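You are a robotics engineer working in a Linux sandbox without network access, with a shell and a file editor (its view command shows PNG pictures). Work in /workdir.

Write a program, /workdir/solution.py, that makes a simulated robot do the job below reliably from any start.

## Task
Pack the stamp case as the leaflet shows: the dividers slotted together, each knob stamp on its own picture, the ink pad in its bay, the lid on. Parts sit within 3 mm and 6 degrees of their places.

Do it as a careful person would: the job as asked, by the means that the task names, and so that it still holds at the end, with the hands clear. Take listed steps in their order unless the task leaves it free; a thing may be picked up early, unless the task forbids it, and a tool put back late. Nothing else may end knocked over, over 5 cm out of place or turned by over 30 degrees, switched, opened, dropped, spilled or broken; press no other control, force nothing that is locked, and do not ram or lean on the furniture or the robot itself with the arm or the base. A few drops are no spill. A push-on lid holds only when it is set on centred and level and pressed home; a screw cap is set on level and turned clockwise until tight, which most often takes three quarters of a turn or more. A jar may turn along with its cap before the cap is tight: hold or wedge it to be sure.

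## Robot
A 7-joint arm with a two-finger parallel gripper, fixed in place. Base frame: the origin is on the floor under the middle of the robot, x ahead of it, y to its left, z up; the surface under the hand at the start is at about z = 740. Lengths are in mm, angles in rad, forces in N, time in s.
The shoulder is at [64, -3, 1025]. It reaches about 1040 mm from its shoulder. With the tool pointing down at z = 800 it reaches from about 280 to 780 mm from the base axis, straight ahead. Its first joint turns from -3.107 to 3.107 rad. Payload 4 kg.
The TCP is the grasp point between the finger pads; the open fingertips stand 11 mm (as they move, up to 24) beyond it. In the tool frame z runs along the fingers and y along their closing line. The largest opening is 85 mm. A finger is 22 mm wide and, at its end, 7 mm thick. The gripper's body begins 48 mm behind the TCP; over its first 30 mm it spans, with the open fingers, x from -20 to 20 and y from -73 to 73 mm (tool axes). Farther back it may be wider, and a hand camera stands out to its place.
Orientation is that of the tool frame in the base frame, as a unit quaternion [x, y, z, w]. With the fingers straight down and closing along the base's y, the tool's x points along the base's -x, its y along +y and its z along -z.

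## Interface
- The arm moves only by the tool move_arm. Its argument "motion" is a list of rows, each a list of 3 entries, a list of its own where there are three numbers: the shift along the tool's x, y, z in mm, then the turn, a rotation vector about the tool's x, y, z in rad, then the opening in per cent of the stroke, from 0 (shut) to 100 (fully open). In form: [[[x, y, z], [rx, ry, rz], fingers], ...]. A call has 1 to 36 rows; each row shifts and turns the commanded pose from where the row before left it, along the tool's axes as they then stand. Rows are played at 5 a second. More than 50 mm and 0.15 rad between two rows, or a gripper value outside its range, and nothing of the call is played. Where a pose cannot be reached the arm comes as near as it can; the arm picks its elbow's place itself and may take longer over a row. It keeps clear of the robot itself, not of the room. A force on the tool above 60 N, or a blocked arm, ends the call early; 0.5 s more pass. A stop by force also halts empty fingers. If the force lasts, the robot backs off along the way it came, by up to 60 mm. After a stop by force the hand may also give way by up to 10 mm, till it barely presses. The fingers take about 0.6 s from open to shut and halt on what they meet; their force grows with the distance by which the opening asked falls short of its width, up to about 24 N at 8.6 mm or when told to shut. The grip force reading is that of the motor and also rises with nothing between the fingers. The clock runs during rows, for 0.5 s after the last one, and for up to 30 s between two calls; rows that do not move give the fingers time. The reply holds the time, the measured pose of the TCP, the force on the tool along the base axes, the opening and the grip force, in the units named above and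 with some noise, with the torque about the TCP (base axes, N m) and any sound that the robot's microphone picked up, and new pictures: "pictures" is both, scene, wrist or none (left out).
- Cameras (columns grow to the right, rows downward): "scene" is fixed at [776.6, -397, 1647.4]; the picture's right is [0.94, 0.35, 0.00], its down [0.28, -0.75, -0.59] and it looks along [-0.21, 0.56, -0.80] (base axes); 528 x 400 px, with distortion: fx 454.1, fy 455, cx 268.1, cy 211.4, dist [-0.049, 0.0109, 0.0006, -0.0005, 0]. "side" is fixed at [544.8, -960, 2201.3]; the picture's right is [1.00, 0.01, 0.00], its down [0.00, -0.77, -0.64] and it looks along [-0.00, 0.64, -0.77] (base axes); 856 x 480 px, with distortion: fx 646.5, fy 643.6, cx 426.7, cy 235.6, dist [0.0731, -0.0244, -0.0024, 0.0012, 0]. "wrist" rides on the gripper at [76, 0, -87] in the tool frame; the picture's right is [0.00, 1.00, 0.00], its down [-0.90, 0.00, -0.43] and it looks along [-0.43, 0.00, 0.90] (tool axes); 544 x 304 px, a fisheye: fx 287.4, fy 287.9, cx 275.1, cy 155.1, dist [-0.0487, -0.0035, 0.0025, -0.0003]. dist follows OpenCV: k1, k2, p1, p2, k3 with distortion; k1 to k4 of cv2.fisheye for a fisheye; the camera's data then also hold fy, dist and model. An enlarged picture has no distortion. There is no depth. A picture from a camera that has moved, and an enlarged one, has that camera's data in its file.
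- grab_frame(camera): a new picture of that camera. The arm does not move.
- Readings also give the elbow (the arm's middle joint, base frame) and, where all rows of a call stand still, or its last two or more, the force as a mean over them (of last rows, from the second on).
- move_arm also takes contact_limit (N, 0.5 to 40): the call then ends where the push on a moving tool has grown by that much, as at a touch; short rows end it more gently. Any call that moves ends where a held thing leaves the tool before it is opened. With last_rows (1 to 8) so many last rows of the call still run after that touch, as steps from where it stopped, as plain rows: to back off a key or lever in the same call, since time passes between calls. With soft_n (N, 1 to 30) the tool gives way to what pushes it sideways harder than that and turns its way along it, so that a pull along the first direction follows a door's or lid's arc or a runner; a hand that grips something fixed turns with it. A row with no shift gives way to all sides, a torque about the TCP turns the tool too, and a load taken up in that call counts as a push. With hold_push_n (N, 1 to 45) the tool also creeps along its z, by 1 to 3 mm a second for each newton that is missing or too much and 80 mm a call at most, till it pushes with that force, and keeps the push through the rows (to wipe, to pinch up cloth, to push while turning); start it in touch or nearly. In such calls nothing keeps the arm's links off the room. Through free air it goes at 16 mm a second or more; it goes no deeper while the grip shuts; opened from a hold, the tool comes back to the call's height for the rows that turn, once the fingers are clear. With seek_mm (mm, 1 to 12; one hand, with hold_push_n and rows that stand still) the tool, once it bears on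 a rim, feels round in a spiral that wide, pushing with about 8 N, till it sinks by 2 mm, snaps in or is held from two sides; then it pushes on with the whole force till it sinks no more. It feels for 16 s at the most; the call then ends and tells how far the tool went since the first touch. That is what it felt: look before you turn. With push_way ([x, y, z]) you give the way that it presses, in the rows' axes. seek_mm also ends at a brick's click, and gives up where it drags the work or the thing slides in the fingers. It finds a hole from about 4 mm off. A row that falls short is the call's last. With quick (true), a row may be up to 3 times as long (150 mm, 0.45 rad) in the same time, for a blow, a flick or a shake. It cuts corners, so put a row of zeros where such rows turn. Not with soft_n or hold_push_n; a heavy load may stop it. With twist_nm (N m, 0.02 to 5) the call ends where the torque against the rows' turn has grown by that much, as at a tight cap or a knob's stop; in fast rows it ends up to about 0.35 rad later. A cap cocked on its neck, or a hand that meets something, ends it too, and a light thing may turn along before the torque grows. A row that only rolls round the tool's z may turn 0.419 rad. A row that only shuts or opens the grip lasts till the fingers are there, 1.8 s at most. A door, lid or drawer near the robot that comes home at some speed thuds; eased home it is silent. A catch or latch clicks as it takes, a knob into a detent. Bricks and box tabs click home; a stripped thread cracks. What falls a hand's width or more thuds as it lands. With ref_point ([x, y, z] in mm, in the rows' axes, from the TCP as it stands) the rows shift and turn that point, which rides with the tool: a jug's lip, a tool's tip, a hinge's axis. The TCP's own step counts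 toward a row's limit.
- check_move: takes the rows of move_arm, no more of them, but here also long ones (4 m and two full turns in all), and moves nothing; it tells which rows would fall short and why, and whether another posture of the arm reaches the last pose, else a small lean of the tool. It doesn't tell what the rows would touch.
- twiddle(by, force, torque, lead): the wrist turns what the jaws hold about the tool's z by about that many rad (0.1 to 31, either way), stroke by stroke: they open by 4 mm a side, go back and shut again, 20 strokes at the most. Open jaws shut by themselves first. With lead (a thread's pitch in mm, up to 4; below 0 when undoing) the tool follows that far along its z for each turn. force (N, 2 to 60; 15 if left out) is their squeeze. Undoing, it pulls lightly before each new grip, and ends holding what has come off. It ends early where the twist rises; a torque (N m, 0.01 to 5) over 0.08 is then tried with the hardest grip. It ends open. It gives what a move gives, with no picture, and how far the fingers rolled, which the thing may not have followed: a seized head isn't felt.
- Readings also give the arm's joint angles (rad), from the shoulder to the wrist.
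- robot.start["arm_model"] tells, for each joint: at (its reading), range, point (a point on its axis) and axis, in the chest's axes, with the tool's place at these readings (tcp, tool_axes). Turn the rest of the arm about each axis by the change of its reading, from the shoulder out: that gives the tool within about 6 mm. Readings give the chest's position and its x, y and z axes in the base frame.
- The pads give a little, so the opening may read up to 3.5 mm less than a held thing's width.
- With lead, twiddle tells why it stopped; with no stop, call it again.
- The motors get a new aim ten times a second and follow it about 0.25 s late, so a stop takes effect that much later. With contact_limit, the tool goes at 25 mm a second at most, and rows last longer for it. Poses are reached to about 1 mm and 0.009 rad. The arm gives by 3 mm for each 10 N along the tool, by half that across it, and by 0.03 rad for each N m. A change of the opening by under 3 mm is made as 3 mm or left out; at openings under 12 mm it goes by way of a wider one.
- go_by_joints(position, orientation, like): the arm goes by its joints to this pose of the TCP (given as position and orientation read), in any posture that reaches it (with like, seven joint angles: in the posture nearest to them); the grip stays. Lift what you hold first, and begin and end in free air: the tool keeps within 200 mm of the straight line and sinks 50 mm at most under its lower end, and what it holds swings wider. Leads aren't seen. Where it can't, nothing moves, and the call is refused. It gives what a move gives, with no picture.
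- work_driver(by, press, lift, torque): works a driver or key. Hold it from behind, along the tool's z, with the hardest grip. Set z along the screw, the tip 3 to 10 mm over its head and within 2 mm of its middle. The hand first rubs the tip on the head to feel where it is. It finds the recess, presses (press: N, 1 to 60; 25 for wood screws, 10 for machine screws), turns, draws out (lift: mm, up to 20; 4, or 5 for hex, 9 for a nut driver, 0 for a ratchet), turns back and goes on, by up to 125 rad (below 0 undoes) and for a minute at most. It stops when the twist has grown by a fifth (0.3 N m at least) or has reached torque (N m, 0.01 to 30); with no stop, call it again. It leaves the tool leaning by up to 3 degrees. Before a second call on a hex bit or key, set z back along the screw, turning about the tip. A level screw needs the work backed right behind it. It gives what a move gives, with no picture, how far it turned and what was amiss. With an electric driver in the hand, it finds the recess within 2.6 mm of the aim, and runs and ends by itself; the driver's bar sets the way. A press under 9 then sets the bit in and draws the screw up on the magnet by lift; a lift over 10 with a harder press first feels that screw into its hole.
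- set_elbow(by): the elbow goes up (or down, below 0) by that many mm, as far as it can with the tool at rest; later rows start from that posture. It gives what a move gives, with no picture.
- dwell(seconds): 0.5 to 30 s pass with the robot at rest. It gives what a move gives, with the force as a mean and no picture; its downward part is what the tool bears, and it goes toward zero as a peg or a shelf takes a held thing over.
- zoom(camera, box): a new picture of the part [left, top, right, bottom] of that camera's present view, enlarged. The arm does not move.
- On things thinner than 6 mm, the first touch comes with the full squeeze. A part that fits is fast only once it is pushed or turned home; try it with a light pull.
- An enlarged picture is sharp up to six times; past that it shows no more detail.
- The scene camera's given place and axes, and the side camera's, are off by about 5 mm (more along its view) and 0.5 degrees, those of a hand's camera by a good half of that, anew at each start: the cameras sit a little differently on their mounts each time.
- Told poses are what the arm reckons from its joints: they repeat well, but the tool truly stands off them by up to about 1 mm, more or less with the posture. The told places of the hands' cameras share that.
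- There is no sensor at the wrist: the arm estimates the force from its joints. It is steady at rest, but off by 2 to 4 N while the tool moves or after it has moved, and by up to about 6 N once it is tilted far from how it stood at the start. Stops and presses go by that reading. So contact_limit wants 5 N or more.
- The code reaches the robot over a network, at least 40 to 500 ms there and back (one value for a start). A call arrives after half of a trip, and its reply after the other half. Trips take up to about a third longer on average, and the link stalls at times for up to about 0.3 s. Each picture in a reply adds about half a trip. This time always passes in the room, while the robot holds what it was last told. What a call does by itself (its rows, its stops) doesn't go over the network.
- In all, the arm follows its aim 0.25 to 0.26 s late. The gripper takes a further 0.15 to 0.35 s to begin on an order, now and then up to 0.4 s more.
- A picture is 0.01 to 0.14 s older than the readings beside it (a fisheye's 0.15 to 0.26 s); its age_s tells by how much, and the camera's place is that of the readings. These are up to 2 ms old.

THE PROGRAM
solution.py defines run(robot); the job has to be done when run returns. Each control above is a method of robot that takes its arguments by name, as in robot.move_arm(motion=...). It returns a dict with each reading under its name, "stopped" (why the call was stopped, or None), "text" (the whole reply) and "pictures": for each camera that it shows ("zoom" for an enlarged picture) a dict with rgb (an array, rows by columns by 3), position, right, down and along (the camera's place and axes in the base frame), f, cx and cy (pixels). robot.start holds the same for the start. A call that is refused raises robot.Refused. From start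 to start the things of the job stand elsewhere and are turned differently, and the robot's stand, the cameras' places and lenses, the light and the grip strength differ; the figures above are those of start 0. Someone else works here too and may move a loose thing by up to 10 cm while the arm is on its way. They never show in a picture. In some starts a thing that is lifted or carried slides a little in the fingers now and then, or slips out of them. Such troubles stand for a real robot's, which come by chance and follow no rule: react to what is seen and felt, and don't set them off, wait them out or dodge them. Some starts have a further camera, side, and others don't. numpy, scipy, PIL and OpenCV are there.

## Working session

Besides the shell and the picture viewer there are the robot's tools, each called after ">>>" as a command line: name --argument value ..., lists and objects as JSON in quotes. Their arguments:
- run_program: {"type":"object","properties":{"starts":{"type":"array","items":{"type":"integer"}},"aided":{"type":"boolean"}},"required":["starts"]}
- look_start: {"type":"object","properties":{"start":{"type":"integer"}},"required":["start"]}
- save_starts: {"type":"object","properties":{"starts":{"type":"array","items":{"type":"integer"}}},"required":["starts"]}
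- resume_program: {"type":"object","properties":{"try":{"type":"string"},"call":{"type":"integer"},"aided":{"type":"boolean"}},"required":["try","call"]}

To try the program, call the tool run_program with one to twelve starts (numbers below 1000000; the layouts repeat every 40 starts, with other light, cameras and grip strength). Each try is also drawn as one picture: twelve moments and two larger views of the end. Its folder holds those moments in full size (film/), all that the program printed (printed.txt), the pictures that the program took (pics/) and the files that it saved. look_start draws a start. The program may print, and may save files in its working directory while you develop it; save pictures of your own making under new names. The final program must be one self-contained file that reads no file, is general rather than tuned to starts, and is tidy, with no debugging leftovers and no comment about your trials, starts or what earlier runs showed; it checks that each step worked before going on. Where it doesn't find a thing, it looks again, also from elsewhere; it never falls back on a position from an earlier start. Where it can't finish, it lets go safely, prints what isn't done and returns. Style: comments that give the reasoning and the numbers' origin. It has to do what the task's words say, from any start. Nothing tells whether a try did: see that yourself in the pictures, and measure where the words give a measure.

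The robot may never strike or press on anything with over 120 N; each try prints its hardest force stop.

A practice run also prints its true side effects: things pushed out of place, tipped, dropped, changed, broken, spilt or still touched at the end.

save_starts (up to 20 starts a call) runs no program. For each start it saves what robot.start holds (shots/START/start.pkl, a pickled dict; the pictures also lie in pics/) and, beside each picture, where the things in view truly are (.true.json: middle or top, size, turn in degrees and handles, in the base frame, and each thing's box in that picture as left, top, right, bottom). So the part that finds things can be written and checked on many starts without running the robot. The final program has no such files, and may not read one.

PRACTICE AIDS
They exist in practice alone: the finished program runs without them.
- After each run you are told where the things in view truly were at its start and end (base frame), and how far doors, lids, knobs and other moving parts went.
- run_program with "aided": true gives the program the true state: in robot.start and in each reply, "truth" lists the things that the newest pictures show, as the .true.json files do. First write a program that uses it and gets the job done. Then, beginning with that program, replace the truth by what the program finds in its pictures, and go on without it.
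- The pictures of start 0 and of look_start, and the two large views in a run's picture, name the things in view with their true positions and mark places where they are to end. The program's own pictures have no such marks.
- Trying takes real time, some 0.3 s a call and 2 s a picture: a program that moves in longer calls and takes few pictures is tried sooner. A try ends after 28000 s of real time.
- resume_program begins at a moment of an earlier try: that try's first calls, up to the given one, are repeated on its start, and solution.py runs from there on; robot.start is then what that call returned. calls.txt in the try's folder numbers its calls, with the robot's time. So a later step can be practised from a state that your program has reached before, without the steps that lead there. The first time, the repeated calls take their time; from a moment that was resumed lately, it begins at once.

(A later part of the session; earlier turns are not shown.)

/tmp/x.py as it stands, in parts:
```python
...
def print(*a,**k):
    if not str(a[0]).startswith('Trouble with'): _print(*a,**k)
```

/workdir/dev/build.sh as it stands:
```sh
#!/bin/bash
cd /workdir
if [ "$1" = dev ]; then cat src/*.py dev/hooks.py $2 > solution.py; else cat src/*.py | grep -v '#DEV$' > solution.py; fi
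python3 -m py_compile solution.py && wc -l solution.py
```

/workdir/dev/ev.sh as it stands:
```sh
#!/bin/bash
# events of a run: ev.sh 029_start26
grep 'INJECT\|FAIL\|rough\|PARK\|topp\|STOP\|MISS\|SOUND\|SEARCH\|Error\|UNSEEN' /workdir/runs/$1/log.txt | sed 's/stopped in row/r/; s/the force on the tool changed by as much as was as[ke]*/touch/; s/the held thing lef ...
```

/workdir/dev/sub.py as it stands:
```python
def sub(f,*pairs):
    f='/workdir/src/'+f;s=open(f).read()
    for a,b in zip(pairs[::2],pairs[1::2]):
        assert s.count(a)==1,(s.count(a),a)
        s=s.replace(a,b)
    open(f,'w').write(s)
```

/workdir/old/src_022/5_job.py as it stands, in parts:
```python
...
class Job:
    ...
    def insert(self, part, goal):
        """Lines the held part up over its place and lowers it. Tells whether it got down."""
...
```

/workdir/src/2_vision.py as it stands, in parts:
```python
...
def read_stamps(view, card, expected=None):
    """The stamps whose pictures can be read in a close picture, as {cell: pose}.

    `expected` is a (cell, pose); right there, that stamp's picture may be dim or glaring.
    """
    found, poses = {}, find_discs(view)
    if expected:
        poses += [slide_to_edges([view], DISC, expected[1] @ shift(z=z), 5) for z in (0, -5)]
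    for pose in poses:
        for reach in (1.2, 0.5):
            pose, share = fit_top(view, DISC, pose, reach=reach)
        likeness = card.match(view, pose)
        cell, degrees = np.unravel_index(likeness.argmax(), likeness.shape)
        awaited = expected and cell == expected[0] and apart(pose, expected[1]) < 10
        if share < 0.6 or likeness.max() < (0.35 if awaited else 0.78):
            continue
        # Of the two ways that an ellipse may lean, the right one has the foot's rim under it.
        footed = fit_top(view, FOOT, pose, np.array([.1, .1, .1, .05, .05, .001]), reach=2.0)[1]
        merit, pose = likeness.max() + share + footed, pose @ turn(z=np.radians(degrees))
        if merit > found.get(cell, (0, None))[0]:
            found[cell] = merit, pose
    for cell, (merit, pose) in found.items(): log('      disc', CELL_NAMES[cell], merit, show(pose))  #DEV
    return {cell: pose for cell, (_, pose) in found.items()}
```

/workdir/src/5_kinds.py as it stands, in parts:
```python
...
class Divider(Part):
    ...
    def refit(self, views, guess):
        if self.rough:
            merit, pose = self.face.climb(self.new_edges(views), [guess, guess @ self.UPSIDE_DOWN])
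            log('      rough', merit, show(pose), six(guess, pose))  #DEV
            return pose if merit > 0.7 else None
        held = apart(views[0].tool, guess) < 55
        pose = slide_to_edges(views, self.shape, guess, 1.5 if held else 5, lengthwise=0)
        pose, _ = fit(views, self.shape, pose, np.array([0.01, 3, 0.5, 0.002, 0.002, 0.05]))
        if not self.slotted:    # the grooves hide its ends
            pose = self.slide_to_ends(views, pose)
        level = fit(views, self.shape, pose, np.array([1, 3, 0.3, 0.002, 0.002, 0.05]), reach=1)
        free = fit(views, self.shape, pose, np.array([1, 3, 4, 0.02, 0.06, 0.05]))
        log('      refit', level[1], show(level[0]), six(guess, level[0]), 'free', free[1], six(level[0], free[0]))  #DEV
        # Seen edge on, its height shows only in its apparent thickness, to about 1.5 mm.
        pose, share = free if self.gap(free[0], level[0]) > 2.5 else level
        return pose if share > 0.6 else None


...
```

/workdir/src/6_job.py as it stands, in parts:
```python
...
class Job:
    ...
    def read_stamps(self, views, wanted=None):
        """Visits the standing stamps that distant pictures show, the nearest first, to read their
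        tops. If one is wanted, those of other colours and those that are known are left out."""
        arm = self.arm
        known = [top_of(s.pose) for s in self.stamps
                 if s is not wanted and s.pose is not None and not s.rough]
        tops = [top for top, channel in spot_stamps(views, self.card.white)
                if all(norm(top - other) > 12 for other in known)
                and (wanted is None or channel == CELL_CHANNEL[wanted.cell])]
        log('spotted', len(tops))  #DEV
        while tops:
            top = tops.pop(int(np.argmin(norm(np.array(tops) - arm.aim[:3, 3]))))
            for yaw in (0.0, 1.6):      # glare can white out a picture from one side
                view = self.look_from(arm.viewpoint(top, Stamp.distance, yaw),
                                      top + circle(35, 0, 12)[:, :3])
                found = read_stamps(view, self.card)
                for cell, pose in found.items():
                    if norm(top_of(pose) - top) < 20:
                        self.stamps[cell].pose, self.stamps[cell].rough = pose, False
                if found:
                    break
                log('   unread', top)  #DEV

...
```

View /workdir/v/a.jpg

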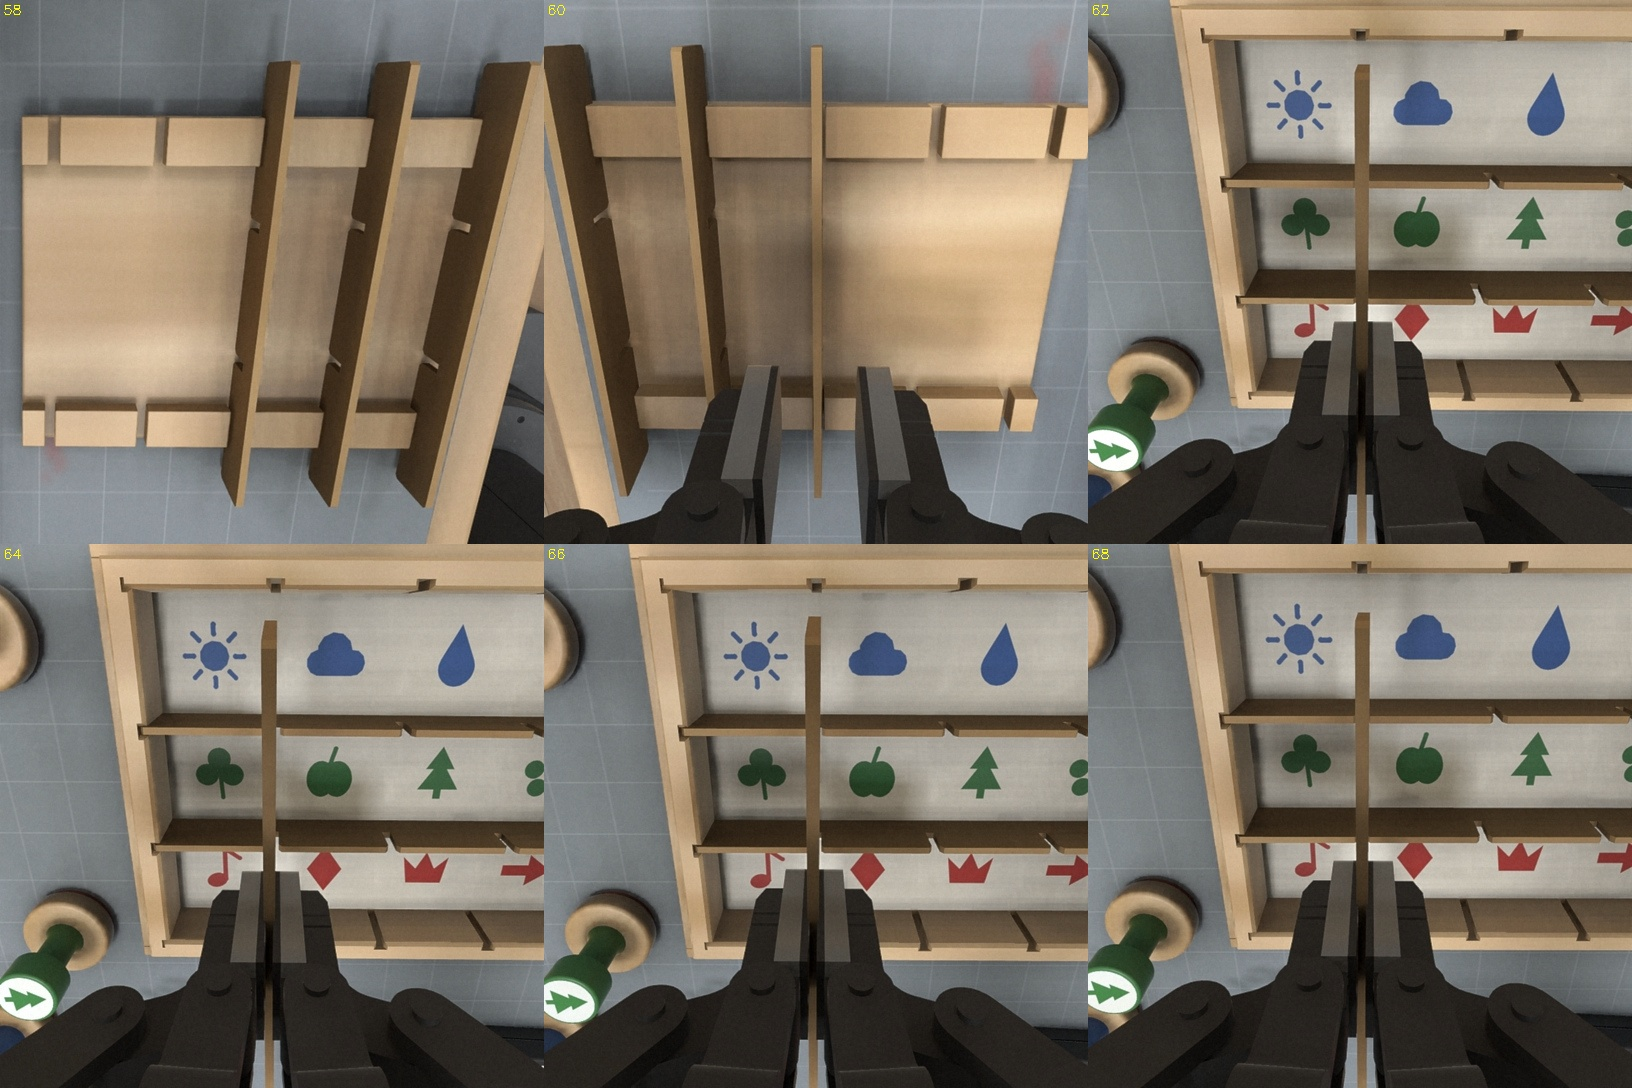

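```bash
cd /workdir && python - <<'EOF'
import glob,re,numpy as np
np.set_printoptions(suppress=True,precision=1,linewidth=200)
rows=[]
for f in sorted(glob.glob('runs/0[234]*/log.txt')):
    if int(f[5:8])<25: continue
    L=open(f).read().split('\n')
    for k,l in enumerate(L):
        if 'in hand' in l and 'divider' in l and 'free' in L[k-1]:
            free=np.array([float(x) for x in L[k-1].split('[')[-1].strip(']').replace('|','').split()])
            lv=float(L[k-1].split('refit')[1].split()[0]); fs=float(L[k-1].split('free')[1].split()[0])
            d=[m for m in L[k:k+8] if ' down ' in m]
            z=float(d[0].split('[')[1].split()[2]) if d else np.nan
            half=70 if 'short' in l else 93
            gap=abs(free[2])+abs(free[4])*half/1000
            first='gripped' in ' '.join(L[k-6:k])
            rows.append((f[5:-8],l.split()[0],half,lv,fs,free[2],free[4],gap,z,first))
print(len(rows))
for h in (70,93):
    A=np.array([r[5:9] for r in rows if r[2]==h and r[9]])
    print(h,len(A),np.percentile(A[:,:3],[1,10,50,90,99],axis=0).T, 'stops',(A[:,3]>9).sum())
for r in rows:
    if r[7]>2.4 or r[8]>9: print(*[round(x,2) if isinstance(x,float) else x for x in r])
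EOF
```

```text
285
70 145 [[ -0.3   0.1   0.7   1.3   1.7]
 [-29.1 -20.   -6.   -2.   13.1]
 [  0.1   0.5   1.2   2.3   3.4]] stops 26
93 89 [[-0.9 -0.2  0.2  0.8  1.7]
 [-8.2 -2.   1.   5.  14.6]
 [ 0.1  0.2  0.5  1.2  3.3]] stops 2
025_start11 c200 70 0.97 1.0 0.8 -4.0 1.08 23.5 True
025_start11 c212 70 0.98 1.0 0.7 -3.0 0.91 21.4 False
025_start11 c223 70 0.96 1.0 0.9 -32.0 3.14 -0.2 False
025_start11 c252 70 0.99 1.0 0.9 -9.0 1.53 24.1 True
025_start15 c203 70 0.78 0.98 1.5 19.0 2.83 -0.9 True
025_start17 c96 93 0.92 0.99 0.7 1.0 0.79 23.1 True
025_start17 c105 93 0.78 0.97 1.5 -61.0 7.17 0.2 False
025_start20 c120 93 0.82 0.91 -1.6 41.0 5.41 1.9 True
027_start21 c410 70 0.95 1.0 1.0 -23.0 2.61 4.1 True
027_start21 c493 70 0.97 0.99 0.9 -28.0 2.86 3.8 True
027_start22 c574 70 0.76 0.92 -1.9 -23.0 3.51 12.6 True
027_start22 c584 70 0.9 0.91 -1.4 -5.0 1.75 12.5 False
027_start22 c592 70 0.89 0.92 -1.5 -6.0 1.92 12.8 False
028_start25 c731 70 0.92 1.0 0.7 -7.0 1.19 20.4 True
028_start25 c739 70 0.89 1.0 0.9 -9.0 1.53 27.0 False
028_start25 c752 70 0.86 1.0 1.1 -9.0 1.73 20.3 False
028_start25 c778 70 0.88 0.98 0.8 -7.0 1.29 19.7 True
028_start25 c786 70 0.87 1.0 1.0 -7.0 1.49 20.3 False
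028_start25 c803 70 0.89 1.0 1.0 -4.0 1.28 20.1 False
028_start25 c835 70 0.91 0.99 1.0 -4.0 1.28 19.7 True
028_start25 c846 70 0.87 0.99 0.8 -3.0 1.01 19.7 False
028_start25 c860 70 0.87 1.0 0.8 -5.0 1.15 19.6 False
028_start25 c896 70 0.89 0.99 0.8 -7.0 1.29 20.0 True
028_start25 c908 70 0.9 1.0 0.8 -7.0 1.29 20.1 False
028_start25 c919 70 0.86 1.0 0.9 -4.0 1.18 20.2 False
028_start25 c947 70 0.85 1.0 0.9 -3.0 1.11 21.1 True
028_start25 c958 70 0.87 1.0 0.9 -3.0 1.11 20.5 False
028_start25 c966 70 0.88 1.0 0.9 -4.0 1.18 20.8 False
028_start25 c988 70 0.87 0.99 0.9 -8.0 1.46 19.6 True
028_start25 c1005 70 0.87 0.99 1.0 -4.0 1.28 19.8 False
028_start25 c1016 70 0.9 0.99 1.1 -5.0 1.45 20.0 False
028_start25 c1169 70 0.86 0.99 0.9 -5.0 1.25 19.9 True
028_start25 c1181 70 0.88 0.99 1.1 -2.0 1.24 19.6 False
028_start25 c1191 70 0.89 1.0 0.8 -5.0 1.15 19.7 False
028_start25 c1208 70 0.86 1.0 0.9 -8.0 1.46 20.8 True
028_start25 c1218 70 0.89 0.98 0.9 -3.0 1.11 21.0 False
028_start25 c1226 70 0.86 1.0 0.8 -7.0 1.29 26.7 False
028_start25 c1259 70 0.91 0.99 1.0 -4.0 1.28 19.6 True
028_start25 c1271 70 0.91 1.0 1.3 -4.0 1.58 19.6 False
028_start25 c1280 70 0.86 1.0 1.0 -5.0 1.35 19.5 False
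028_start25 c1314 70 0.91 0.99 0.9 -3.0 1.11 21.0 True
028_start25 c1329 70 0.85 0.99 1.1 -5.0 1.45 21.2 False
028_start25 c1341 70 0.89 0.99 1.1 -4.0 1.38 21.0 False
028_start25 c1374 70 0.86 0.99 0.9 -3.0 1.11 19.1 True
028_start25 c1382 70 0.89 0.99 1.1 -6.0 1.52 27.6 False
028_start25 c1391 70 0.84 0.99 1.1 -11.0 1.87 19.0 False
028_start25 c1412 70 0.87 0.99 1.0 -7.0 1.49 20.4 True
028_start25 c1420 70 0.88 0.98 1.3 -5.0 1.65 20.7 False
028_start25 c1427 70 0.86 0.97 1.0 -8.0 1.56 20.3 False
028_start25 c1468 70 0.87 0.99 1.1 -6.0 1.52 19.9 True
028_start25 c1480 70 0.84 0.99 0.9 -6.0 1.32 19.8 False
028_start25 c1490 70 0.86 0.99 1.1 -5.0 1.45 27.2 False
028_start25 c1511 70 0.87 0.99 1.0 -6.0 1.42 19.1 True
028_start25 c1532 70 0.89 0.99 1.2 -4.0 1.48 19.1 False
028_start25 c1540 70 0.9 1.0 1.2 -6.0 1.62 19.1 False
028_start25 c1581 70 0.89 1.0 1.0 -8.0 1.56 20.5 True
028_start25 c1589 70 0.89 0.99 1.4 -4.0 1.68 20.1 False
028_start25 c1598 70 0.9 1.0 1.1 -5.0 1.45 20.0 False
028_start25 c1616 70 0.81 0.96 1.1 -6.0 1.52 20.4 True
028_start25 c1632 70 0.88 0.99 1.3 -8.0 1.86 21.1 False
028_start25 c1640 70 0.9 0.98 0.7 -28.0 2.66 21.4 False
028_start25 c1671 70 0.9 0.99 0.9 -5.0 1.25 27.0 True
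028_start25 c1684 70 0.81 0.98 0.9 -14.0 1.88 19.4 False
031_start26 c433 70 0.95 1.0 0.7 12.0 1.54 12.0 True
031_start26 c446 70 0.89 0.98 1.5 -27.0 3.39 16.0 False
031_start26 c454 70 0.94 0.96 1.3 -3.0 1.51 16.0 False
037_start31 c96 93 0.6 0.86 2.3 -8.0 3.04 7.5 True
037_start31 c116 93 0.85 0.91 1.3 16.0 2.79 9.1 False
037_start31 c285 70 0.9 0.98 0.9 -2.0 1.04 26.7 True
039_start139 c98 93 0.95 0.96 0.2 4.0 0.57 26.8 True
039_start139 c169 70 0.98 0.99 1.3 -16.0 2.42 2.0 True
039_start139 c204 70 0.94 0.95 1.1 -22.0 2.64 3.9 True
039_start139 c241 70 0.99 0.99 1.3 -20.0 2.7 3.7 True
040_start109 c164 70 0.8 0.98 1.8 9.0 2.43 1.4 True
040_start114 c162 70 0.93 0.95 1.8 -11.0 2.57 4.3 True
040_start114 c194 70 0.87 0.98 1.4 -20.0 2.8 3.4 True
040_start115 c193 70 0.94 0.97 0.0 -2.0 0.14 25.2 True
040_start122 c167 70 0.91 0.97 1.1 -30.0 3.2 16.7 True
040_start122 c176 70 0.91 0.97 1.5 -3.0 1.71 16.7 False
040_start122 c187 70 0.89 0.98 1.5 -2.0 1.64 17.0 False
040_start122 c252 70 0.92 0.98 1.3 -36.0 3.82 7.6 True
040_start139 c167 70 0.96 0.98 1.3 -21.0 2.77 3.8 True
040_start139 c205 70 0.98 0.96 0.8 -20.0 2.2 27.7 True
040_start139 c252 70 0.99 0.99 1.3 -15.0 2.35 26.7 True
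040_start179 c201 70 0.99 0.98 0.8 -23.0 2.41 2.7 True
```

```bash
cd /workdir && grep -n "found = read_stamps" -B3 -A10 src/6_job.py && python - <<'EOF'
import sys; sys.path.insert(0,'dev')
from sub import sub
sub('5_kinds.py', '''        # Seen edge on, its height shows only in its apparent thickness, to about 1.5 mm.
        pose, share = free if self.gap(free[0], level[0]) > 2.5 else level
''', '''        # In one picture from straight above, its height shows only in its apparent thickness.
        doubt = 4.5 if len(views) == 1 else 2.5
        pose, share = free if self.gap(free[0], level[0]) > doubt else level
''')
sub('2_vision.py', '''    """The stamps whose pictures can be read in a close picture, as {cell: pose}.
''', '''    """The stamps whose pictures can be read in a close picture, as {cell: pose}, the surest first.
''', '''    return {cell: pose for cell, (_, pose) in found.items()}''',
'''    return {cell: found[cell][1] for cell in sorted(found, key=lambda cell: -found[cell][0])}''')
sub('6_job.py', '''                        self.stamps[cell].pose, self.stamps[cell].rough = pose, False
''', '''                        self.stamps[cell].pose, self.stamps[cell].rough = pose, False
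                        break
''')
EOF
dev/build.sh && awk 'length>100' solution.py; dev/build.sh dev
cat > dev/near.sh <<'EOF'
#!/bin/bash
# near misses of a dev run: near.sh 041
for d in /workdir/runs/$1_*; do echo "== $(basename $d)"; /workdir/dev/ev.sh $(basename $d) | grep -v 'SOUND' | grep -v 'STOP r 1[78]: touch.* \(1[34]\|69\|70\)\.[0-9]$' | sed 's/| yaw[^]]*\]/]/' | cut -c1-80 | head -22; done
EOF
chmod +x dev/near.sh
```

```text
187-            for yaw in (0.0, 1.6):      # glare can white out a picture from one side
188-                view = self.look_from(arm.viewpoint(top, Stamp.distance, yaw),
189-                                      top + circle(35, 0, 12)[:, :3])
190:                found = read_stamps(view, self.card)
191-                for cell, pose in found.items():
192-                    if norm(top_of(pose) - top) < 20:
193-                        self.stamps[cell].pose, self.stamps[cell].rough = pose, False
194-                if found:
195-                    break
196-                log('   unread', top)  #DEV
197-
198-    # ---- finding one thing
199-
200-    def close_views(self, thing, guess):
2204 solution.py
2266 solution.py
```

>>> run_program --starts '[200,206,209,210,211,213,214,215,216,217,218,220]'

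```text
start 200: the program ran to its end; ended at 1056 s after 596 calls; force stops 0; side effects: none; picture: runs/041_start200/film.png
truly, at the start (base frame, mm): stamp case middle [603.0, 277.0, 762.0], turned -45.0 degrees; long divider middle [726.0, -10.0, 764.0], turned -45.0 degrees; long divider middle [749.0, 14.0, 764.0], turned -45.0 degrees; short divider middle [656.0, -80.0, 764.0], turned -45.0 degrees; short divider middle [680.0, -57.0, 764.0], turned -45.0 degrees; short divider middle [703.0, -33.0, 764.0], turned -45.0 degrees; sun knob stamp middle [149.0, 426.0, 772.0], turned -39.0 degrees; cloud knob stamp middle [427.0, 461.0, 772.0], turned 41.0 degrees; raindrop knob stamp middle [271.0, 409.0, 772.0], turned -61.0 degrees; lightning knob stamp middle [350.0, 532.0, 772.0], turned -143.0 degrees; clover knob stamp middle [459.0, 544.0, 772.0], turned -48.0 degrees; apple knob stamp middle [416.0, 338.0, 772.0], turned 115.0 degrees; spruce knob stamp middle [322.0, 358.0, 772.0], turned -64.0 degrees; blossom knob stamp middle [318.0, 464.0, 772.0], turned 82.0 degrees; note knob stamp middle [194.0, 377.0, 772.0], turned 110.0 degrees; diamond knob stamp middle [527.0, 458.0, 772.0], turned -44.0 degrees
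truly, at the end (base frame, mm): stamp case middle [603.0, 279.0, 762.0], turned -45.0 degrees; long divider middle [568.0, 282.0, 765.0], turned -45.0 degrees; long divider middle [600.0, 315.0, 765.0], turned -45.0 degrees; short divider middle [616.0, 265.0, 765.0], turned -135.0 degrees; short divider middle [584.0, 298.0, 765.0], turned -135.0 degrees; short divider middle [552.0, 331.0, 765.0], turned -135.0 degrees; sun knob stamp middle [568.0, 379.0, 777.0], turned -45.0 degrees; cloud knob stamp middle [600.0, 348.0, 777.0], turned -45.0 degrees; raindrop knob stamp middle [633.0, 314.0, 777.0], turned -45.0 degrees; lightning knob stamp middle [666.0, 281.0, 777.0], turned -45.0 degrees; clover knob stamp middle [536.0, 347.0, 777.0], turned -46.0 degrees; apple knob stamp middle [568.0, 315.0, 777.0], turned -46.0 degrees; spruce knob stamp middle [601.0, 283.0, 777.0], turned -45.0 degrees; blossom knob stamp middle [633.0, 249.0, 777.0], turned -117.0 degrees; note knob stamp middle [502.0, 315.0, 777.0], turned -45.0 degrees; diamond knob stamp middle [536.0, 282.0, 777.0], turned -45.0 degrees
The case is packed.

start 206: the program ran to its end; ended at 996 s after 608 calls; force stops 0; side effects: none; picture: runs/041_start206/film.png
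truly, at the start (base frame, mm): stamp case middle [587.0, 357.0, 762.0], turned -45.0 degrees; long divider middle [709.0, 69.0, 764.0], turned -45.0 degrees; long divider middle [732.0, 92.0, 764.0], turned -45.0 degrees; short divider middle [638.0, -1.0, 764.0], turned -45.0 degrees; short divider middle [662.0, 23.0, 764.0], turned -45.0 degrees; short divider middle [685.0, 46.0, 764.0], turned -45.0 degrees; sun knob stamp middle [142.0, 479.0, 772.0], turned 156.0 degrees; cloud knob stamp middle [424.0, 344.0, 772.0], turned -28.0 degrees; raindrop knob stamp middle [232.0, 526.0, 772.0], turned 135.0 degrees; lightning knob stamp middle [404.0, 674.0, 772.0], turned 6.0 degrees; clover knob stamp middle [370.0, 601.0, 772.0], turned -45.0 degrees; apple knob stamp middle [385.0, 410.0, 772.0], turned 174.0 degrees; spruce knob stamp middle [416.0, 544.0, 772.0], turned 151.0 degrees; blossom knob stamp middle [478.0, 583.0, 772.0], turned 144.0 degrees; note knob stamp middle [242.0, 619.0, 772.0], turned -153.0 degrees; diamond knob stamp middle [347.0, 522.0, 772.0], turned 144.0 degrees
truly, at the end (base frame, mm): stamp case middle [588.0, 359.0, 762.0], turned -45.0 degrees; long divider middle [553.0, 362.0, 765.0], turned -45.0 degrees; long divider middle [586.0, 394.0, 765.0], turned -45.0 degrees; short divider middle [602.0, 345.0, 765.0], turned -135.0 degrees; short divider middle [569.0, 378.0, 765.0], turned -135.0 degrees; short divider middle [537.0, 411.0, 765.0], turned -135.0 degrees; sun knob stamp middle [554.0, 459.0, 777.0], turned -45.0 degrees; cloud knob stamp middle [584.0, 427.0, 777.0], turned -46.0 degrees; raindrop knob stamp middle [618.0, 394.0, 777.0], turned -45.0 degrees; lightning knob stamp middle [651.0, 362.0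, 777.0], turned -46.0 degrees; clover knob stamp middle [521.0, 427.0, 777.0], turned -47.0 degrees; apple knob stamp middle [552.0, 395.0, 777.0], turned -45.0 degrees; spruce knob stamp middle [586.0, 362.0, 777.0], turned -45.0 degrees; blossom knob stamp middle [618.0, 328.0, 777.0], turned -45.0 degrees; note knob stamp middle [488.0, 395.0, 777.0], turned -44.0 degrees; diamond knob stamp middle [520.0, 362.0, 777.0], turned -46.0 degrees
The case is packed.

start 209: the program ran to its end; ended at 1095 s after 629 calls; force stops 0; side effects: none; picture: runs/041_start209/film.png
truly, at the start (base frame, mm): stamp case middle [605.0, 272.0, 762.0], turned -45.0 degrees; long divider middle [727.0, -16.0, 764.0], turned -45.0 degrees; long divider middle [750.0, 8.0, 764.0], turned -45.0 degrees; short divider middle [657.0, -86.0, 764.0], turned -45.0 degrees; short divider middle [680.0, -62.0, 764.0], turned -45.0 degrees; short divider middle [704.0, -39.0, 764.0], turned -45.0 degrees; sun knob stamp middle [273.0, 281.0, 772.0], turned 172.0 degrees; cloud knob stamp middle [375.0, 279.0, 772.0], turned -54.0 degrees; raindrop knob stamp middle [298.0, 373.0, 772.0], turned -79.0 degrees; lightning knob stamp middle [523.0, 484.0, 772.0], turned 65.0 degrees; clover knob stamp middle [429.0, 597.0, 772.0], turned 43.0 degrees; apple knob stamp middle [366.0, 414.0, 772.0], turned 48.0 degrees; spruce knob stamp middle [461.0, 540.0, 772.0], turned 73.0 degrees; blossom knob stamp middle [375.0, 503.0, 772.0], turned 97.0 degrees; note knob stamp middle [329.0, 562.0, 772.0], turned -34.0 degrees; diamond knob stamp middle [327.0, 458.0, 772.0], turned -39.0 degrees
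truly, at the end (base frame, mm): stamp case middle [605.0, 274.0, 762.0], turned -45.0 degrees; long divider middle [570.0, 277.0, 765.0], turned -45.0 degrees; long divider middle [603.0, 310.0, 765.0], turned -45.0 degrees; short divider middle [619.0, 261.0, 765.0], turned -135.0 degrees; short divider middle [586.0, 294.0, 765.0], turned -135.0 degrees; short divider middle [554.0, 326.0, 765.0], turned -135.0 degrees; sun knob stamp middle [571.0, 375.0, 777.0], turned -45.0 degrees; cloud knob stamp middle [603.0, 342.0, 777.0], turned -46.0 degrees; raindrop knob stamp middle [635.0, 310.0, 777.0], turned -46.0 degrees; lightning knob stamp middle [668.0, 277.0, 777.0], turned -45.0 degrees; clover knob stamp middle [538.0, 343.0, 777.0], turned -46.0 degrees; apple knob stamp middle [571.0, 310.0, 777.0], turned -45.0 degrees; spruce knob stamp middle [603.0, 277.0, 777.0], turned -45.0 degrees; blossom knob stamp middle [635.0, 244.0, 777.0], turned -118.0 degrees; note knob stamp middle [506.0, 311.0, 777.0], turned -45.0 degrees; diamond knob stamp middle [538.0, 277.0, 777.0], turned -45.0 degrees
Trouble with the short divider: it slipped out of the fingers.
The case is packed.

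start 210: the program ran to its end; ended at 1081 s after 659 calls; force stops 0; side effects: none; picture: runs/041_start210/film.png
truly, at the start (base frame, mm): stamp case middle [579.0, 367.0, 762.0], turned -44.0 degrees; long divider middle [704.0, 81.0, 764.0], turned -44.0 degrees; long divider middle [727.0, 104.0, 764.0], turned -44.0 degrees; short divider middle [635.0, 10.0, 764.0], turned -44.0 degrees; short divider middle [658.0, 34.0, 764.0], turned -44.0 degrees; short divider middle [681.0, 57.0, 764.0], turned -44.0 degrees; sun knob stamp middle [308.0, 671.0, 772.0], turned 168.0 degrees; cloud knob stamp middle [373.0, 380.0, 772.0], turned -117.0 degrees; raindrop knob stamp middle [232.0, 488.0, 772.0], turned 74.0 degrees; lightning knob stamp middle [394.0, 470.0, 772.0], turned 6.0 degrees; clover knob stamp middle [437.0, 651.0, 772.0], turned -109.0 degrees; apple knob stamp middle [458.0, 521.0, 772.0], turned 58.0 degrees; spruce knob stamp middle [298.0, 446.0, 772.0], turned -64.0 degrees; blossom knob stamp middle [520.0, 554.0, 772.0], turned 32.0 degrees; note knob stamp middle [335.0, 750.0, 770.0], turned 180.0 degrees; diamond knob stamp middle [299.0, 550.0, 772.0], turned -39.0 degrees
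truly, at the end (base frame, mm): stamp case middle [579.0, 369.0, 762.0], turned -45.0 degrees; long divider middle [544.0, 372.0, 765.0], turned -45.0 degrees; long divider middle [576.0, 404.0, 765.0], turned -45.0 degrees; short divider middle [593.0, 356.0, 765.0], turned -135.0 degrees; short divider middle [561.0, 388.0, 765.0], turned -135.0 degrees; short divider middle [527.0, 420.0, 765.0], turned -135.0 degrees; sun knob stamp middle [544.0, 469.0, 777.0], turned -45.0 degrees; cloud knob stamp middle [576.0, 436.0, 777.0], turned -45.0 degrees; raindrop knob stamp middle [608.0, 405.0, 777.0], turned -45.0 degrees; lightning knob stamp middle [642.0, 372.0, 777.0], turned -45.0 degrees; clover knob stamp middle [511.0, 436.0, 777.0], turned -45.0 degrees; apple knob stamp middle [544.0, 404.0, 777.0], turned -46.0 degrees; spruce knob stamp middle [577.0, 372.0, 777.0], turned -44.0 degrees; blossom knob stamp middle [609.0, 340.0, 777.0], turned -116.0 degrees; note knob stamp middle [478.0, 405.0, 777.0], turned -44.0 degrees; diamond knob stamp middle [511.0, 373.0, 777.0], turned -45.0 degrees
Trouble with the lid: it slipped out of the fingers.
The case is packed.

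start 211: the program ran to its end; ended at 995 s after 614 calls; force stops 0; side effects: none; picture: runs/041_start211/film.png
truly, at the start (base frame, mm): stamp case middle [605.0, 272.0, 762.0], turned -45.0 degrees; long divider middle [727.0, -16.0, 764.0], turned -45.0 degrees; long divider middle [750.0, 8.0, 764.0], turned -45.0 degrees; short divider middle [657.0, -86.0, 764.0], turned -45.0 degrees; short divider middle [680.0, -62.0, 764.0], turned -45.0 degrees; short divider middle [704.0, -39.0, 764.0], turned -45.0 degrees; sun knob stamp middle [181.0, 392.0, 772.0], turned -138.0 degrees; cloud knob stamp middle [437.0, 253.0, 772.0], turned -177.0 degrees; raindrop knob stamp middle [366.0, 414.0, 772.0], turned -134.0 degrees; lightning knob stamp middle [470.0, 408.0, 772.0], turned -20.0 degrees; clover knob stamp middle [431.0, 460.0, 772.0], turned -23.0 degrees; apple knob stamp middle [506.0, 480.0, 772.0], turned -169.0 degrees; spruce knob stamp middle [325.0, 354.0, 772.0], turned -64.0 degrees; blossom knob stamp middle [426.0, 589.0, 772.0], turned -54.0 degrees; note knob stamp middle [356.0, 655.0, 769.0], turned -42.0 degrees; diamond knob stamp middle [373.0, 505.0, 772.0], turned 11.0 degrees
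truly, at the end (base frame, mm): stamp case middle [605.0, 273.0, 762.0], turned -45.0 degrees; long divider middle [569.0, 276.0, 765.0], turned -45.0 degrees; long divider middle [602.0, 309.0, 765.0], turned -45.0 degrees; short divider middle [618.0, 260.0, 765.0], turned -135.0 degrees; short divider middle [586.0, 292.0, 765.0], turned -135.0 degrees; short divider middle [553.0, 325.0, 765.0], turned -135.0 degrees; sun knob stamp middle [570.0, 374.0, 777.0], turned -46.0 degrees; cloud knob stamp middle [602.0, 341.0, 777.0], turned -45.0 degrees; raindrop knob stamp middle [635.0, 309.0, 777.0], turned -45.0 degrees; lightning knob stamp middle [668.0, 277.0, 777.0], turned -45.0 degrees; clover knob stamp middle [538.0, 341.0, 777.0], turned -46.0 degrees; apple knob stamp middle [570.0, 309.0, 777.0], turned -44.0 degrees; spruce knob stamp middle [602.0, 276.0, 777.0], turned -45.0 degrees; blossom knob stamp middle [634.0, 243.0, 777.0], turned 98.0 degrees; note knob stamp middle [505.0, 309.0, 777.0], turned -45.0 degrees; diamond knob stamp middle [537.0, 276.0, 777.0], turned -45.0 degrees
The case is packed.

start 213: the program ran to its end; ended at 1217 s after 609 calls; force stops 0; side effects: none; picture: runs/041_start213/film.png
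truly, at the start (base frame, mm): stamp case middle [605.0, 272.0, 762.0], turned -45.0 degrees; long divider middle [727.0, -16.0, 764.0], turned -45.0 degrees; long divider middle [750.0, 8.0, 764.0], turned -45.0 degrees; short divider middle [657.0, -86.0, 764.0], turned -45.0 degrees; short divider middle [680.0, -62.0, 764.0], turned -45.0 degrees; short divider middle [704.0, -39.0, 764.0], turned -45.0 degrees; sun knob stamp middle [184.0, 373.0, 772.0], turned 103.0 degrees; cloud knob stamp middle [545.0, 479.0, 772.0], turned -138.0 degrees; raindrop knob stamp middle [420.0, 574.0, 772.0], turned -178.0 degrees; lightning knob stamp middle [378.0, 407.0, 772.0], turned -62.0 degrees; clover knob stamp middle [323.0, 322.0, 772.0], turned 178.0 degrees; apple knob stamp middle [422.0, 469.0, 772.0], turned 48.0 degrees; spruce knob stamp middle [268.0, 401.0, 772.0], turned 125.0 degrees; blossom knob stamp middle [347.0, 513.0, 772.0], turned -27.0 degrees; note knob stamp middle [380.0, 634.0, 772.0], turned 148.0 degrees; diamond knob stamp middle [436.0, 273.0, 772.0], turned 127.0 degrees
truly, at the end (base frame, mm): stamp case middle [606.0, 274.0, 762.0], turned -45.0 degrees; long divider middle [570.0, 277.0, 765.0], turned -45.0 degrees; long divider middle [603.0, 310.0, 765.0], turned -45.0 degrees; short divider middle [619.0, 261.0, 765.0], turned -135.0 degrees; short divider middle [586.0, 293.0, 765.0], turned -135.0 degrees; short divider middle [554.0, 326.0, 765.0], turned -135.0 degrees; sun knob stamp middle [570.0, 376.0, 777.0], turned -46.0 degrees; cloud knob stamp middle [604.0, 342.0, 777.0], turned -45.0 degrees; raindrop knob stamp middle [636.0, 309.0, 777.0], turned -45.0 degrees; lightning knob stamp middle [669.0,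 276.0, 777.0], turned -45.0 degrees; clover knob stamp middle [539.0, 342.0, 777.0], turned -45.0 degrees; apple knob stamp middle [571.0, 310.0, 777.0], turned -46.0 degrees; spruce knob stamp middle [603.0, 277.0, 777.0], turned -45.0 degrees; blossom knob stamp middle [636.0, 244.0, 777.0], turned 99.0 degrees; note knob stamp middle [505.0, 310.0, 777.0], turned -45.0 degrees; diamond knob stamp middle [538.0, 277.0, 777.0], turned -45.0 degrees
The case is packed.

start 214: the program ran to its end; ended at 1067 s after 620 calls; force stops 0; side effects: none; picture: runs/041_start214/film.png
truly, at the start (base frame, mm): stamp case middle [631.0, 319.0, 762.0], turned -45.0 degrees; long divider middle [755.0, 32.0, 764.0], turned -45.0 degrees; long divider middle [778.0, 55.0, 764.0], turned -45.0 degrees; short divider middle [685.0, -39.0, 764.0], turned -45.0 degrees; short divider middle [708.0, -15.0, 764.0], turned -45.0 degrees; short divider middle [732.0, 8.0, 764.0], turned -45.0 degrees; sun knob stamp middle [306.0, 334.0, 772.0], turned 127.0 degrees; cloud knob stamp middle [444.0, 367.0, 772.0], turned -132.0 degrees; raindrop knob stamp middle [291.0, 457.0, 772.0], turned 124.0 degrees; lightning knob stamp middle [404.0, 453.0, 772.0], turned -62.0 degrees; clover knob stamp middle [475.0, 533.0, 772.0], turned 147.0 degrees; apple knob stamp middle [489.0, 441.0, 772.0], turned 115.0 degrees; spruce knob stamp middle [543.0, 491.0, 772.0], turned 89.0 degrees; blossom knob stamp middle [427.0, 612.0, 772.0], turned 3.0 degrees; note knob stamp middle [260.0, 382.0, 772.0], turned 149.0 degrees; diamond knob stamp middle [353.0, 504.0, 772.0], turned -39.0 degrees
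truly, at the end (base frame, mm): stamp case middle [632.0, 320.0, 762.0], turned -45.0 degrees; long divider middle [597.0, 323.0, 765.0], turned -45.0 degrees; long divider middle [629.0, 356.0, 765.0], turned -45.0 degrees; short divider middle [645.0, 307.0, 765.0], turned -135.0 degrees; short divider middle [613.0, 340.0, 765.0], turned -135.0 degrees; short divider middle [580.0, 372.0, 765.0], turned -135.0 degrees; sun knob stamp middle [596.0, 422.0, 777.0], turned -45.0 degrees; cloud knob stamp middle [628.0, 388.0, 777.0], turned -44.0 degrees; raindrop knob stamp middle [662.0, 356.0, 777.0], turned -46.0 degrees; lightning knob stamp middle [694.0, 325.0, 777.0], turned -45.0 degrees; clover knob stamp middle [564.0, 389.0, 777.0], turned -45.0 degrees; apple knob stamp middle [596.0, 357.0, 777.0], turned -45.0 degrees; spruce knob stamp middle [629.0, 325.0, 777.0], turned -44.0 degrees; blossom knob stamp middle [662.0, 291.0, 777.0], turned 99.0 degrees; note knob stamp middle [531.0, 356.0, 777.0], turned -44.0 degrees; diamond knob stamp middle [564.0, 323.0, 777.0], turned -45.0 degrees
Trouble with the short divider: it slipped out of the fingers.
The case is packed.

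start 215: the program ran to its end; ended at 1103 s after 663 calls; force stops 0; side effects: none; picture: runs/041_start215/film.png
truly, at the start (base frame, mm): stamp case middle [618.0, 333.0, 762.0], turned -45.0 degrees; long divider middle [740.0, 45.0, 764.0], turned -45.0 degrees; long divider middle [764.0, 68.0, 764.0], turned -45.0 degrees; short divider middle [670.0, -25.0, 764.0], turned -45.0 degrees; short divider middle [694.0, -2.0, 764.0], turned -45.0 degrees; short divider middle [717.0, 22.0, 764.0], turned -45.0 degrees; sun knob stamp middle [467.0, 654.0, 772.0], turned -47.0 degrees; cloud knob stamp middle [342.0, 396.0, 772.0], turned -142.0 degrees; raindrop knob stamp middle [287.0, 465.0, 772.0], turned -61.0 degrees; lightning knob stamp middle [472.0, 475.0, 772.0], turned -55.0 degrees; clover knob stamp middle [488.0, 562.0, 772.0], turned -128.0 degrees; apple knob stamp middle [381.0, 332.0, 772.0], turned 119.0 degrees; spruce knob stamp middle [457.0, 311.0, 772.0], turned -119.0 degrees; blossom knob stamp middle [413.0, 586.0, 772.0], turned 94.0 degrees; note knob stamp middle [314.0, 658.0, 769.0], turned 78.0 degrees; diamond knob stamp middle [340.0, 518.0, 772.0], turned -39.0 degrees
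truly, at the end (base frame, mm): stamp case middle [619.0, 334.0, 762.0], turned -45.0 degrees; long divider middle [583.0, 337.0, 765.0], turned -45.0 degrees; long divider middle [616.0, 369.0, 765.0], turned -45.0 degrees; short divider middle [632.0, 321.0, 765.0], turned -135.0 degrees; short divider middle [600.0, 353.0, 765.0], turned -135.0 degrees; short divider middle [568.0, 386.0, 765.0], turned -135.0 degrees; sun knob stamp middle [584.0, 435.0, 777.0], turned -45.0 degrees; cloud knob stamp middle [616.0, 402.0, 777.0], turned -45.0 degrees; raindrop knob stamp middle [649.0, 369.0, 777.0], turned -45.0 degrees; lightning knob stamp middle [682.0, 336.0, 777.0], turned -45.0 degrees; clover knob stamp middle [552.0, 403.0, 777.0], turned -45.0 degrees; apple knob stamp middle [584.0, 369.0, 777.0], turned -46.0 degrees; spruce knob stamp middle [617.0, 337.0, 777.0], turned -45.0 degrees; blossom knob stamp middle [650.0, 304.0, 777.0], turned -117.0 degrees; note knob stamp middle [519.0, 370.0, 777.0], turned -45.0 degrees; diamond knob stamp middle [552.0, 337.0, 777.0], turned -46.0 degrees
Trouble with the lid: it is no longer where it was.
The case is packed.

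start 216: the program ran to its end; ended at 1174 s after 632 calls; force stops 0; side effects: none; picture: runs/041_start216/film.png
truly, at the start (base frame, mm): stamp case middle [639.0, 374.0, 762.0], turned -45.0 degrees; long divider middle [761.0, 86.0, 764.0], turned -45.0 degrees; long divider middle [784.0, 110.0, 764.0], turned -45.0 degrees; short divider middle [691.0, 16.0, 764.0], turned -45.0 degrees; short divider middle [714.0, 40.0, 764.0], turned -45.0 degrees; short divider middle [737.0, 63.0, 764.0], turned -45.0 degrees; sun knob stamp middle [293.0, 411.0, 772.0], turned 169.0 degrees; cloud knob stamp middle [438.0, 390.0, 772.0], turned 21.0 degrees; raindrop knob stamp middle [334.0, 463.0, 772.0], turned -143.0 degrees; lightning knob stamp middle [385.0, 431.0, 772.0], turned -124.0 degrees; clover knob stamp middle [568.0, 551.0, 772.0], turned -15.0 degrees; apple knob stamp middle [463.0, 459.0, 772.0], turned -35.0 degrees; spruce knob stamp middle [492.0, 662.0, 772.0], turned 19.0 degrees; blossom knob stamp middle [291.0, 504.0, 772.0], turned 132.0 degrees; note knob stamp middle [242.0, 456.0, 772.0], turned -20.0 degrees; diamond knob stamp middle [465.0, 564.0, 772.0], turned -151.0 degrees
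truly, at the end (base frame, mm): stamp case middle [643.0, 380.0, 762.0], turned -46.0 degrees; long divider middle [607.0, 383.0, 765.0], turned -46.0 degrees; long divider middle [641.0, 415.0, 765.0], turned -46.0 degrees; short divider middle [656.0, 366.0, 765.0], turned -136.0 degrees; short divider middle [624.0, 399.0, 765.0], turned -136.0 degrees; short divider middle [592.0, 432.0, 765.0], turned -136.0 degrees; sun knob stamp middle [610.0, 481.0, 777.0], turned 134.0 degrees; cloud knob stamp middle [642.0, 448.0, 777.0], turned -46.0 degrees; raindrop knob stamp middle [673.0, 414.0, 777.0], turned -46.0 degrees; lightning knob stamp middle [705.0, 382.0, 777.0], turned -46.0 degrees; clover knob stamp middle [576.0, 450.0, 777.0], turned -46.0 degrees; apple knob stamp middle [609.0, 417.0, 777.0], turned -46.0 degrees; spruce knob stamp middle [641.0, 384.0, 777.0], turned -46.0 degrees; blossom knob stamp middle [671.0, 348.0, 777.0], turned -47.0 degrees; note knob stamp middle [543.0, 417.0, 777.0], turned -46.0 degrees; diamond knob stamp middle [575.0, 384.0, 777.0], turned -47.0 degrees
Trouble with the short divider: it slipped out of the fingers.
The case is packed.

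start 217: the program ran to its end; ended at 1083 s after 661 calls; force stops 0; side effects: none; picture: runs/041_start217/film.png
truly, at the start (base frame, mm): stamp case middle [534.0, 343.0, 762.0], turned -45.0 degrees; long divider middle [656.0, 55.0, 764.0], turned -45.0 degrees; long divider middle [680.0, 78.0, 764.0], turned -45.0 degrees; short divider middle [586.0, -15.0, 764.0], turned -45.0 degrees; short divider middle [610.0, 8.0, 764.0], turned -45.0 degrees; short divider middle [633.0, 32.0, 764.0], turned -45.0 degrees; sun knob stamp middle [160.0, 386.0, 772.0], turned -137.0 degrees; cloud knob stamp middle [337.0, 322.0, 772.0], turned -161.0 degrees; raindrop knob stamp middle [218.0, 433.0, 772.0], turned 35.0 degrees; lightning knob stamp middle [313.0, 619.0, 772.0], turned -110.0 degrees; clover knob stamp middle [444.0, 492.0, 772.0], turned -129.0 degrees; apple knob stamp middle [358.0, 427.0, 772.0], turned -35.0 degrees; spruce knob stamp middle [276.0, 383.0, 772.0], turned 127.0 degrees; blossom knob stamp middle [359.0, 540.0, 772.0], turned -159.0 degrees; note knob stamp middle [83.0, 520.0, 770.0], turned 60.0 degrees; diamond knob stamp middle [230.0, 542.0, 772.0], turned 176.0 degrees
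truly, at the end (base frame, mm): stamp case middle [534.0, 346.0, 762.0], turned -45.0 degrees; long divider middle [498.0, 349.0, 765.0], turned -45.0 degrees; long divider middle [531.0, 382.0, 765.0], turned -45.0 degrees; short divider middle [547.0, 333.0, 765.0], turned -135.0 degrees; short divider middle [515.0, 366.0, 765.0], turned -135.0 degrees; short divider middle [482.0, 398.0, 765.0], turned -135.0 degrees; sun knob stamp middle [499.0, 447.0, 777.0], turned -44.0 degrees; cloud knob stamp middle [531.0, 414.0, 777.0], turned -45.0 degrees; raindrop knob stamp middle [562.0, 382.0, 777.0], turned -45.0 degrees; lightning knob stamp middle [596.0, 349.0, 777.0], turned -45.0 degrees; clover knob stamp middle [466.0, 415.0, 777.0], turned -46.0 degrees; apple knob stamp middle [499.0, 382.0, 777.0], turned -44.0 degrees; spruce knob stamp middle [531.0, 350.0, 777.0], turned -45.0 degrees; blossom knob stamp middle [564.0, 317.0, 777.0], turned 26.0 degrees; note knob stamp middle [434.0, 382.0, 777.0], turned -45.0 degrees; diamond knob stamp middle [466.0, 350.0, 777.0], turned -45.0 degrees
The case is packed.

start 218: the program ran to its end; ended at 1190 s after 664 calls; force stops 0; side effects: none; picture: runs/041_start218/film.png
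truly, at the start (base frame, mm): stamp case middle [671.0, -187.0, 762.0], turned -90.0 degrees; long divider middle [554.0, -477.0, 764.0], turned -90.0 degrees; long divider middle [587.0, -477.0, 764.0], turned -90.0 degrees; short divider middle [455.0, -477.0, 764.0], turned -90.0 degrees; short divider middle [488.0, -477.0, 764.0], turned -90.0 degrees; short divider middle [521.0, -477.0, 764.0], turned -90.0 degrees; sun knob stamp middle [606.0, 213.0, 772.0], turned -96.0 degrees; cloud knob stamp middle [549.0, -83.0, 772.0], turned -171.0 degrees; raindrop knob stamp middle [650.0, 149.0, 772.0], turned -101.0 degrees; lightning knob stamp middle [606.0, 69.0, 772.0], turned -107.0 degrees; clover knob stamp middle [504.0, -3.0, 772.0], turned 30.0 degrees; apple knob stamp middle [606.0, -3.0, 772.0], turned -80.0 degrees; spruce knob stamp middle [513.0, 110.0, 772.0], turned -59.0 degrees; blossom knob stamp middle [754.0, 122.0, 772.0], turned 137.0 degrees; note knob stamp middle [426.0, 153.0, 770.0], turned 14.0 degrees; diamond knob stamp middle [753.0, 55.0, 772.0], turned -10.0 degrees
truly, at the end (base frame, mm): stamp case middle [673.0, -186.0, 762.0], turned -90.0 degrees; long divider middle [650.0, -159.0, 765.0], turned -90.0 degrees; long divider middle [696.0, -159.0, 765.0], turned -90.0 degrees; short divider middle [674.0, -205.0, 765.0], turned 180.0 degrees; short divider middle [674.0, -159.0, 765.0], turned 180.0 degrees; short divider middle [673.0, -113.0, 765.0], turned 180.0 degrees; sun knob stamp middle [720.0, -89.0, 777.0], turned -90.0 degrees; cloud knob stamp middle [719.0, -136.0, 777.0], turned -90.0 degrees; raindrop knob stamp middle [721.0, -182.0, 777.0], turned -90.0 degrees; lightning knob stamp middle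 [719.0, -229.0, 777.0], turned -90.0 degrees; clover knob stamp middle [674.0, -89.0, 777.0], turned -90.0 degrees; apple knob stamp middle [673.0, -136.0, 777.0], turned -90.0 degrees; spruce knob stamp middle [672.0, -182.0, 777.0], turned -90.0 degrees; blossom knob stamp middle [673.0, -228.0, 777.0], turned -90.0 degrees; note knob stamp middle [629.0, -90.0, 777.0], turned -90.0 degrees; diamond knob stamp middle [628.0, -136.0, 777.0], turned -91.0 degrees
Trouble with the ink pad: it slipped out of the fingers.
Trouble with the ink pad: it is no longer where it was.
The case is packed.

start 220: the program ran to its end; ended at 1031 s after 602 calls; force stops 0; side effects: none; picture: runs/041_start220/film.png
truly, at the start (base frame, mm): stamp case middle [578.0, 233.0, 762.0], turned -45.0 degrees; long divider middle [702.0, -54.0, 764.0], turned -45.0 degrees; long divider middle [726.0, -30.0, 764.0], turned -45.0 degrees; short divider middle [633.0, -124.0, 764.0], turned -45.0 degrees; short divider middle [656.0, -101.0, 764.0], turned -45.0 degrees; short divider middle [679.0, -77.0, 764.0], turned -45.0 degrees; sun knob stamp middle [247.0, 468.0, 772.0], turned -50.0 degrees; cloud knob stamp middle [398.0, 233.0, 772.0], turned -91.0 degrees; raindrop knob stamp middle [246.0, 364.0, 772.0], turned -61.0 degrees; lightning knob stamp middle [350.0, 367.0, 772.0], turned -62.0 degrees; clover knob stamp middle [402.0, 420.0, 772.0], turned -23.0 degrees; apple knob stamp middle [507.0, 449.0, 772.0], turned -84.0 degrees; spruce knob stamp middle [324.0, 289.0, 772.0], turned -155.0 degrees; blossom knob stamp middle [376.0, 560.0, 772.0], turned 121.0 degrees; note knob stamp middle [104.0, 379.0, 771.0], turned -125.0 degrees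; diamond knob stamp middle [299.0, 417.0, 772.0], turned -39.0 degrees
truly, at the end (base frame, mm): stamp case middle [579.0, 235.0, 762.0], turned -45.0 degrees; long divider middle [543.0, 238.0, 765.0], turned -45.0 degrees; long divider middle [576.0, 270.0, 765.0], turned -45.0 degrees; short divider middle [592.0, 222.0, 765.0], turned -135.0 degrees; short divider middle [560.0, 254.0, 765.0], turned -135.0 degrees; short divider middle [526.0, 286.0, 765.0], turned -135.0 degrees; sun knob stamp middle [543.0, 336.0, 777.0], turned -45.0 degrees; cloud knob stamp middle [575.0, 302.0, 777.0], turned -45.0 degrees; raindrop knob stamp middle [608.0, 271.0, 777.0], turned -45.0 degrees; lightning knob stamp middle [641.0, 238.0, 777.0], turned -44.0 degrees; clover knob stamp middle [511.0, 304.0, 777.0], turned -45.0 degrees; apple knob stamp middle [543.0, 271.0, 777.0], turned -45.0 degrees; spruce knob stamp middle [575.0, 238.0, 777.0], turned -45.0 degrees; blossom knob stamp middle [608.0, 206.0, 777.0], turned -117.0 degrees; note knob stamp middle [478.0, 270.0, 777.0], turned -44.0 degrees; diamond knob stamp middle [512.0, 237.0, 777.0], turned -45.0 degrees
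The case is packed.
```

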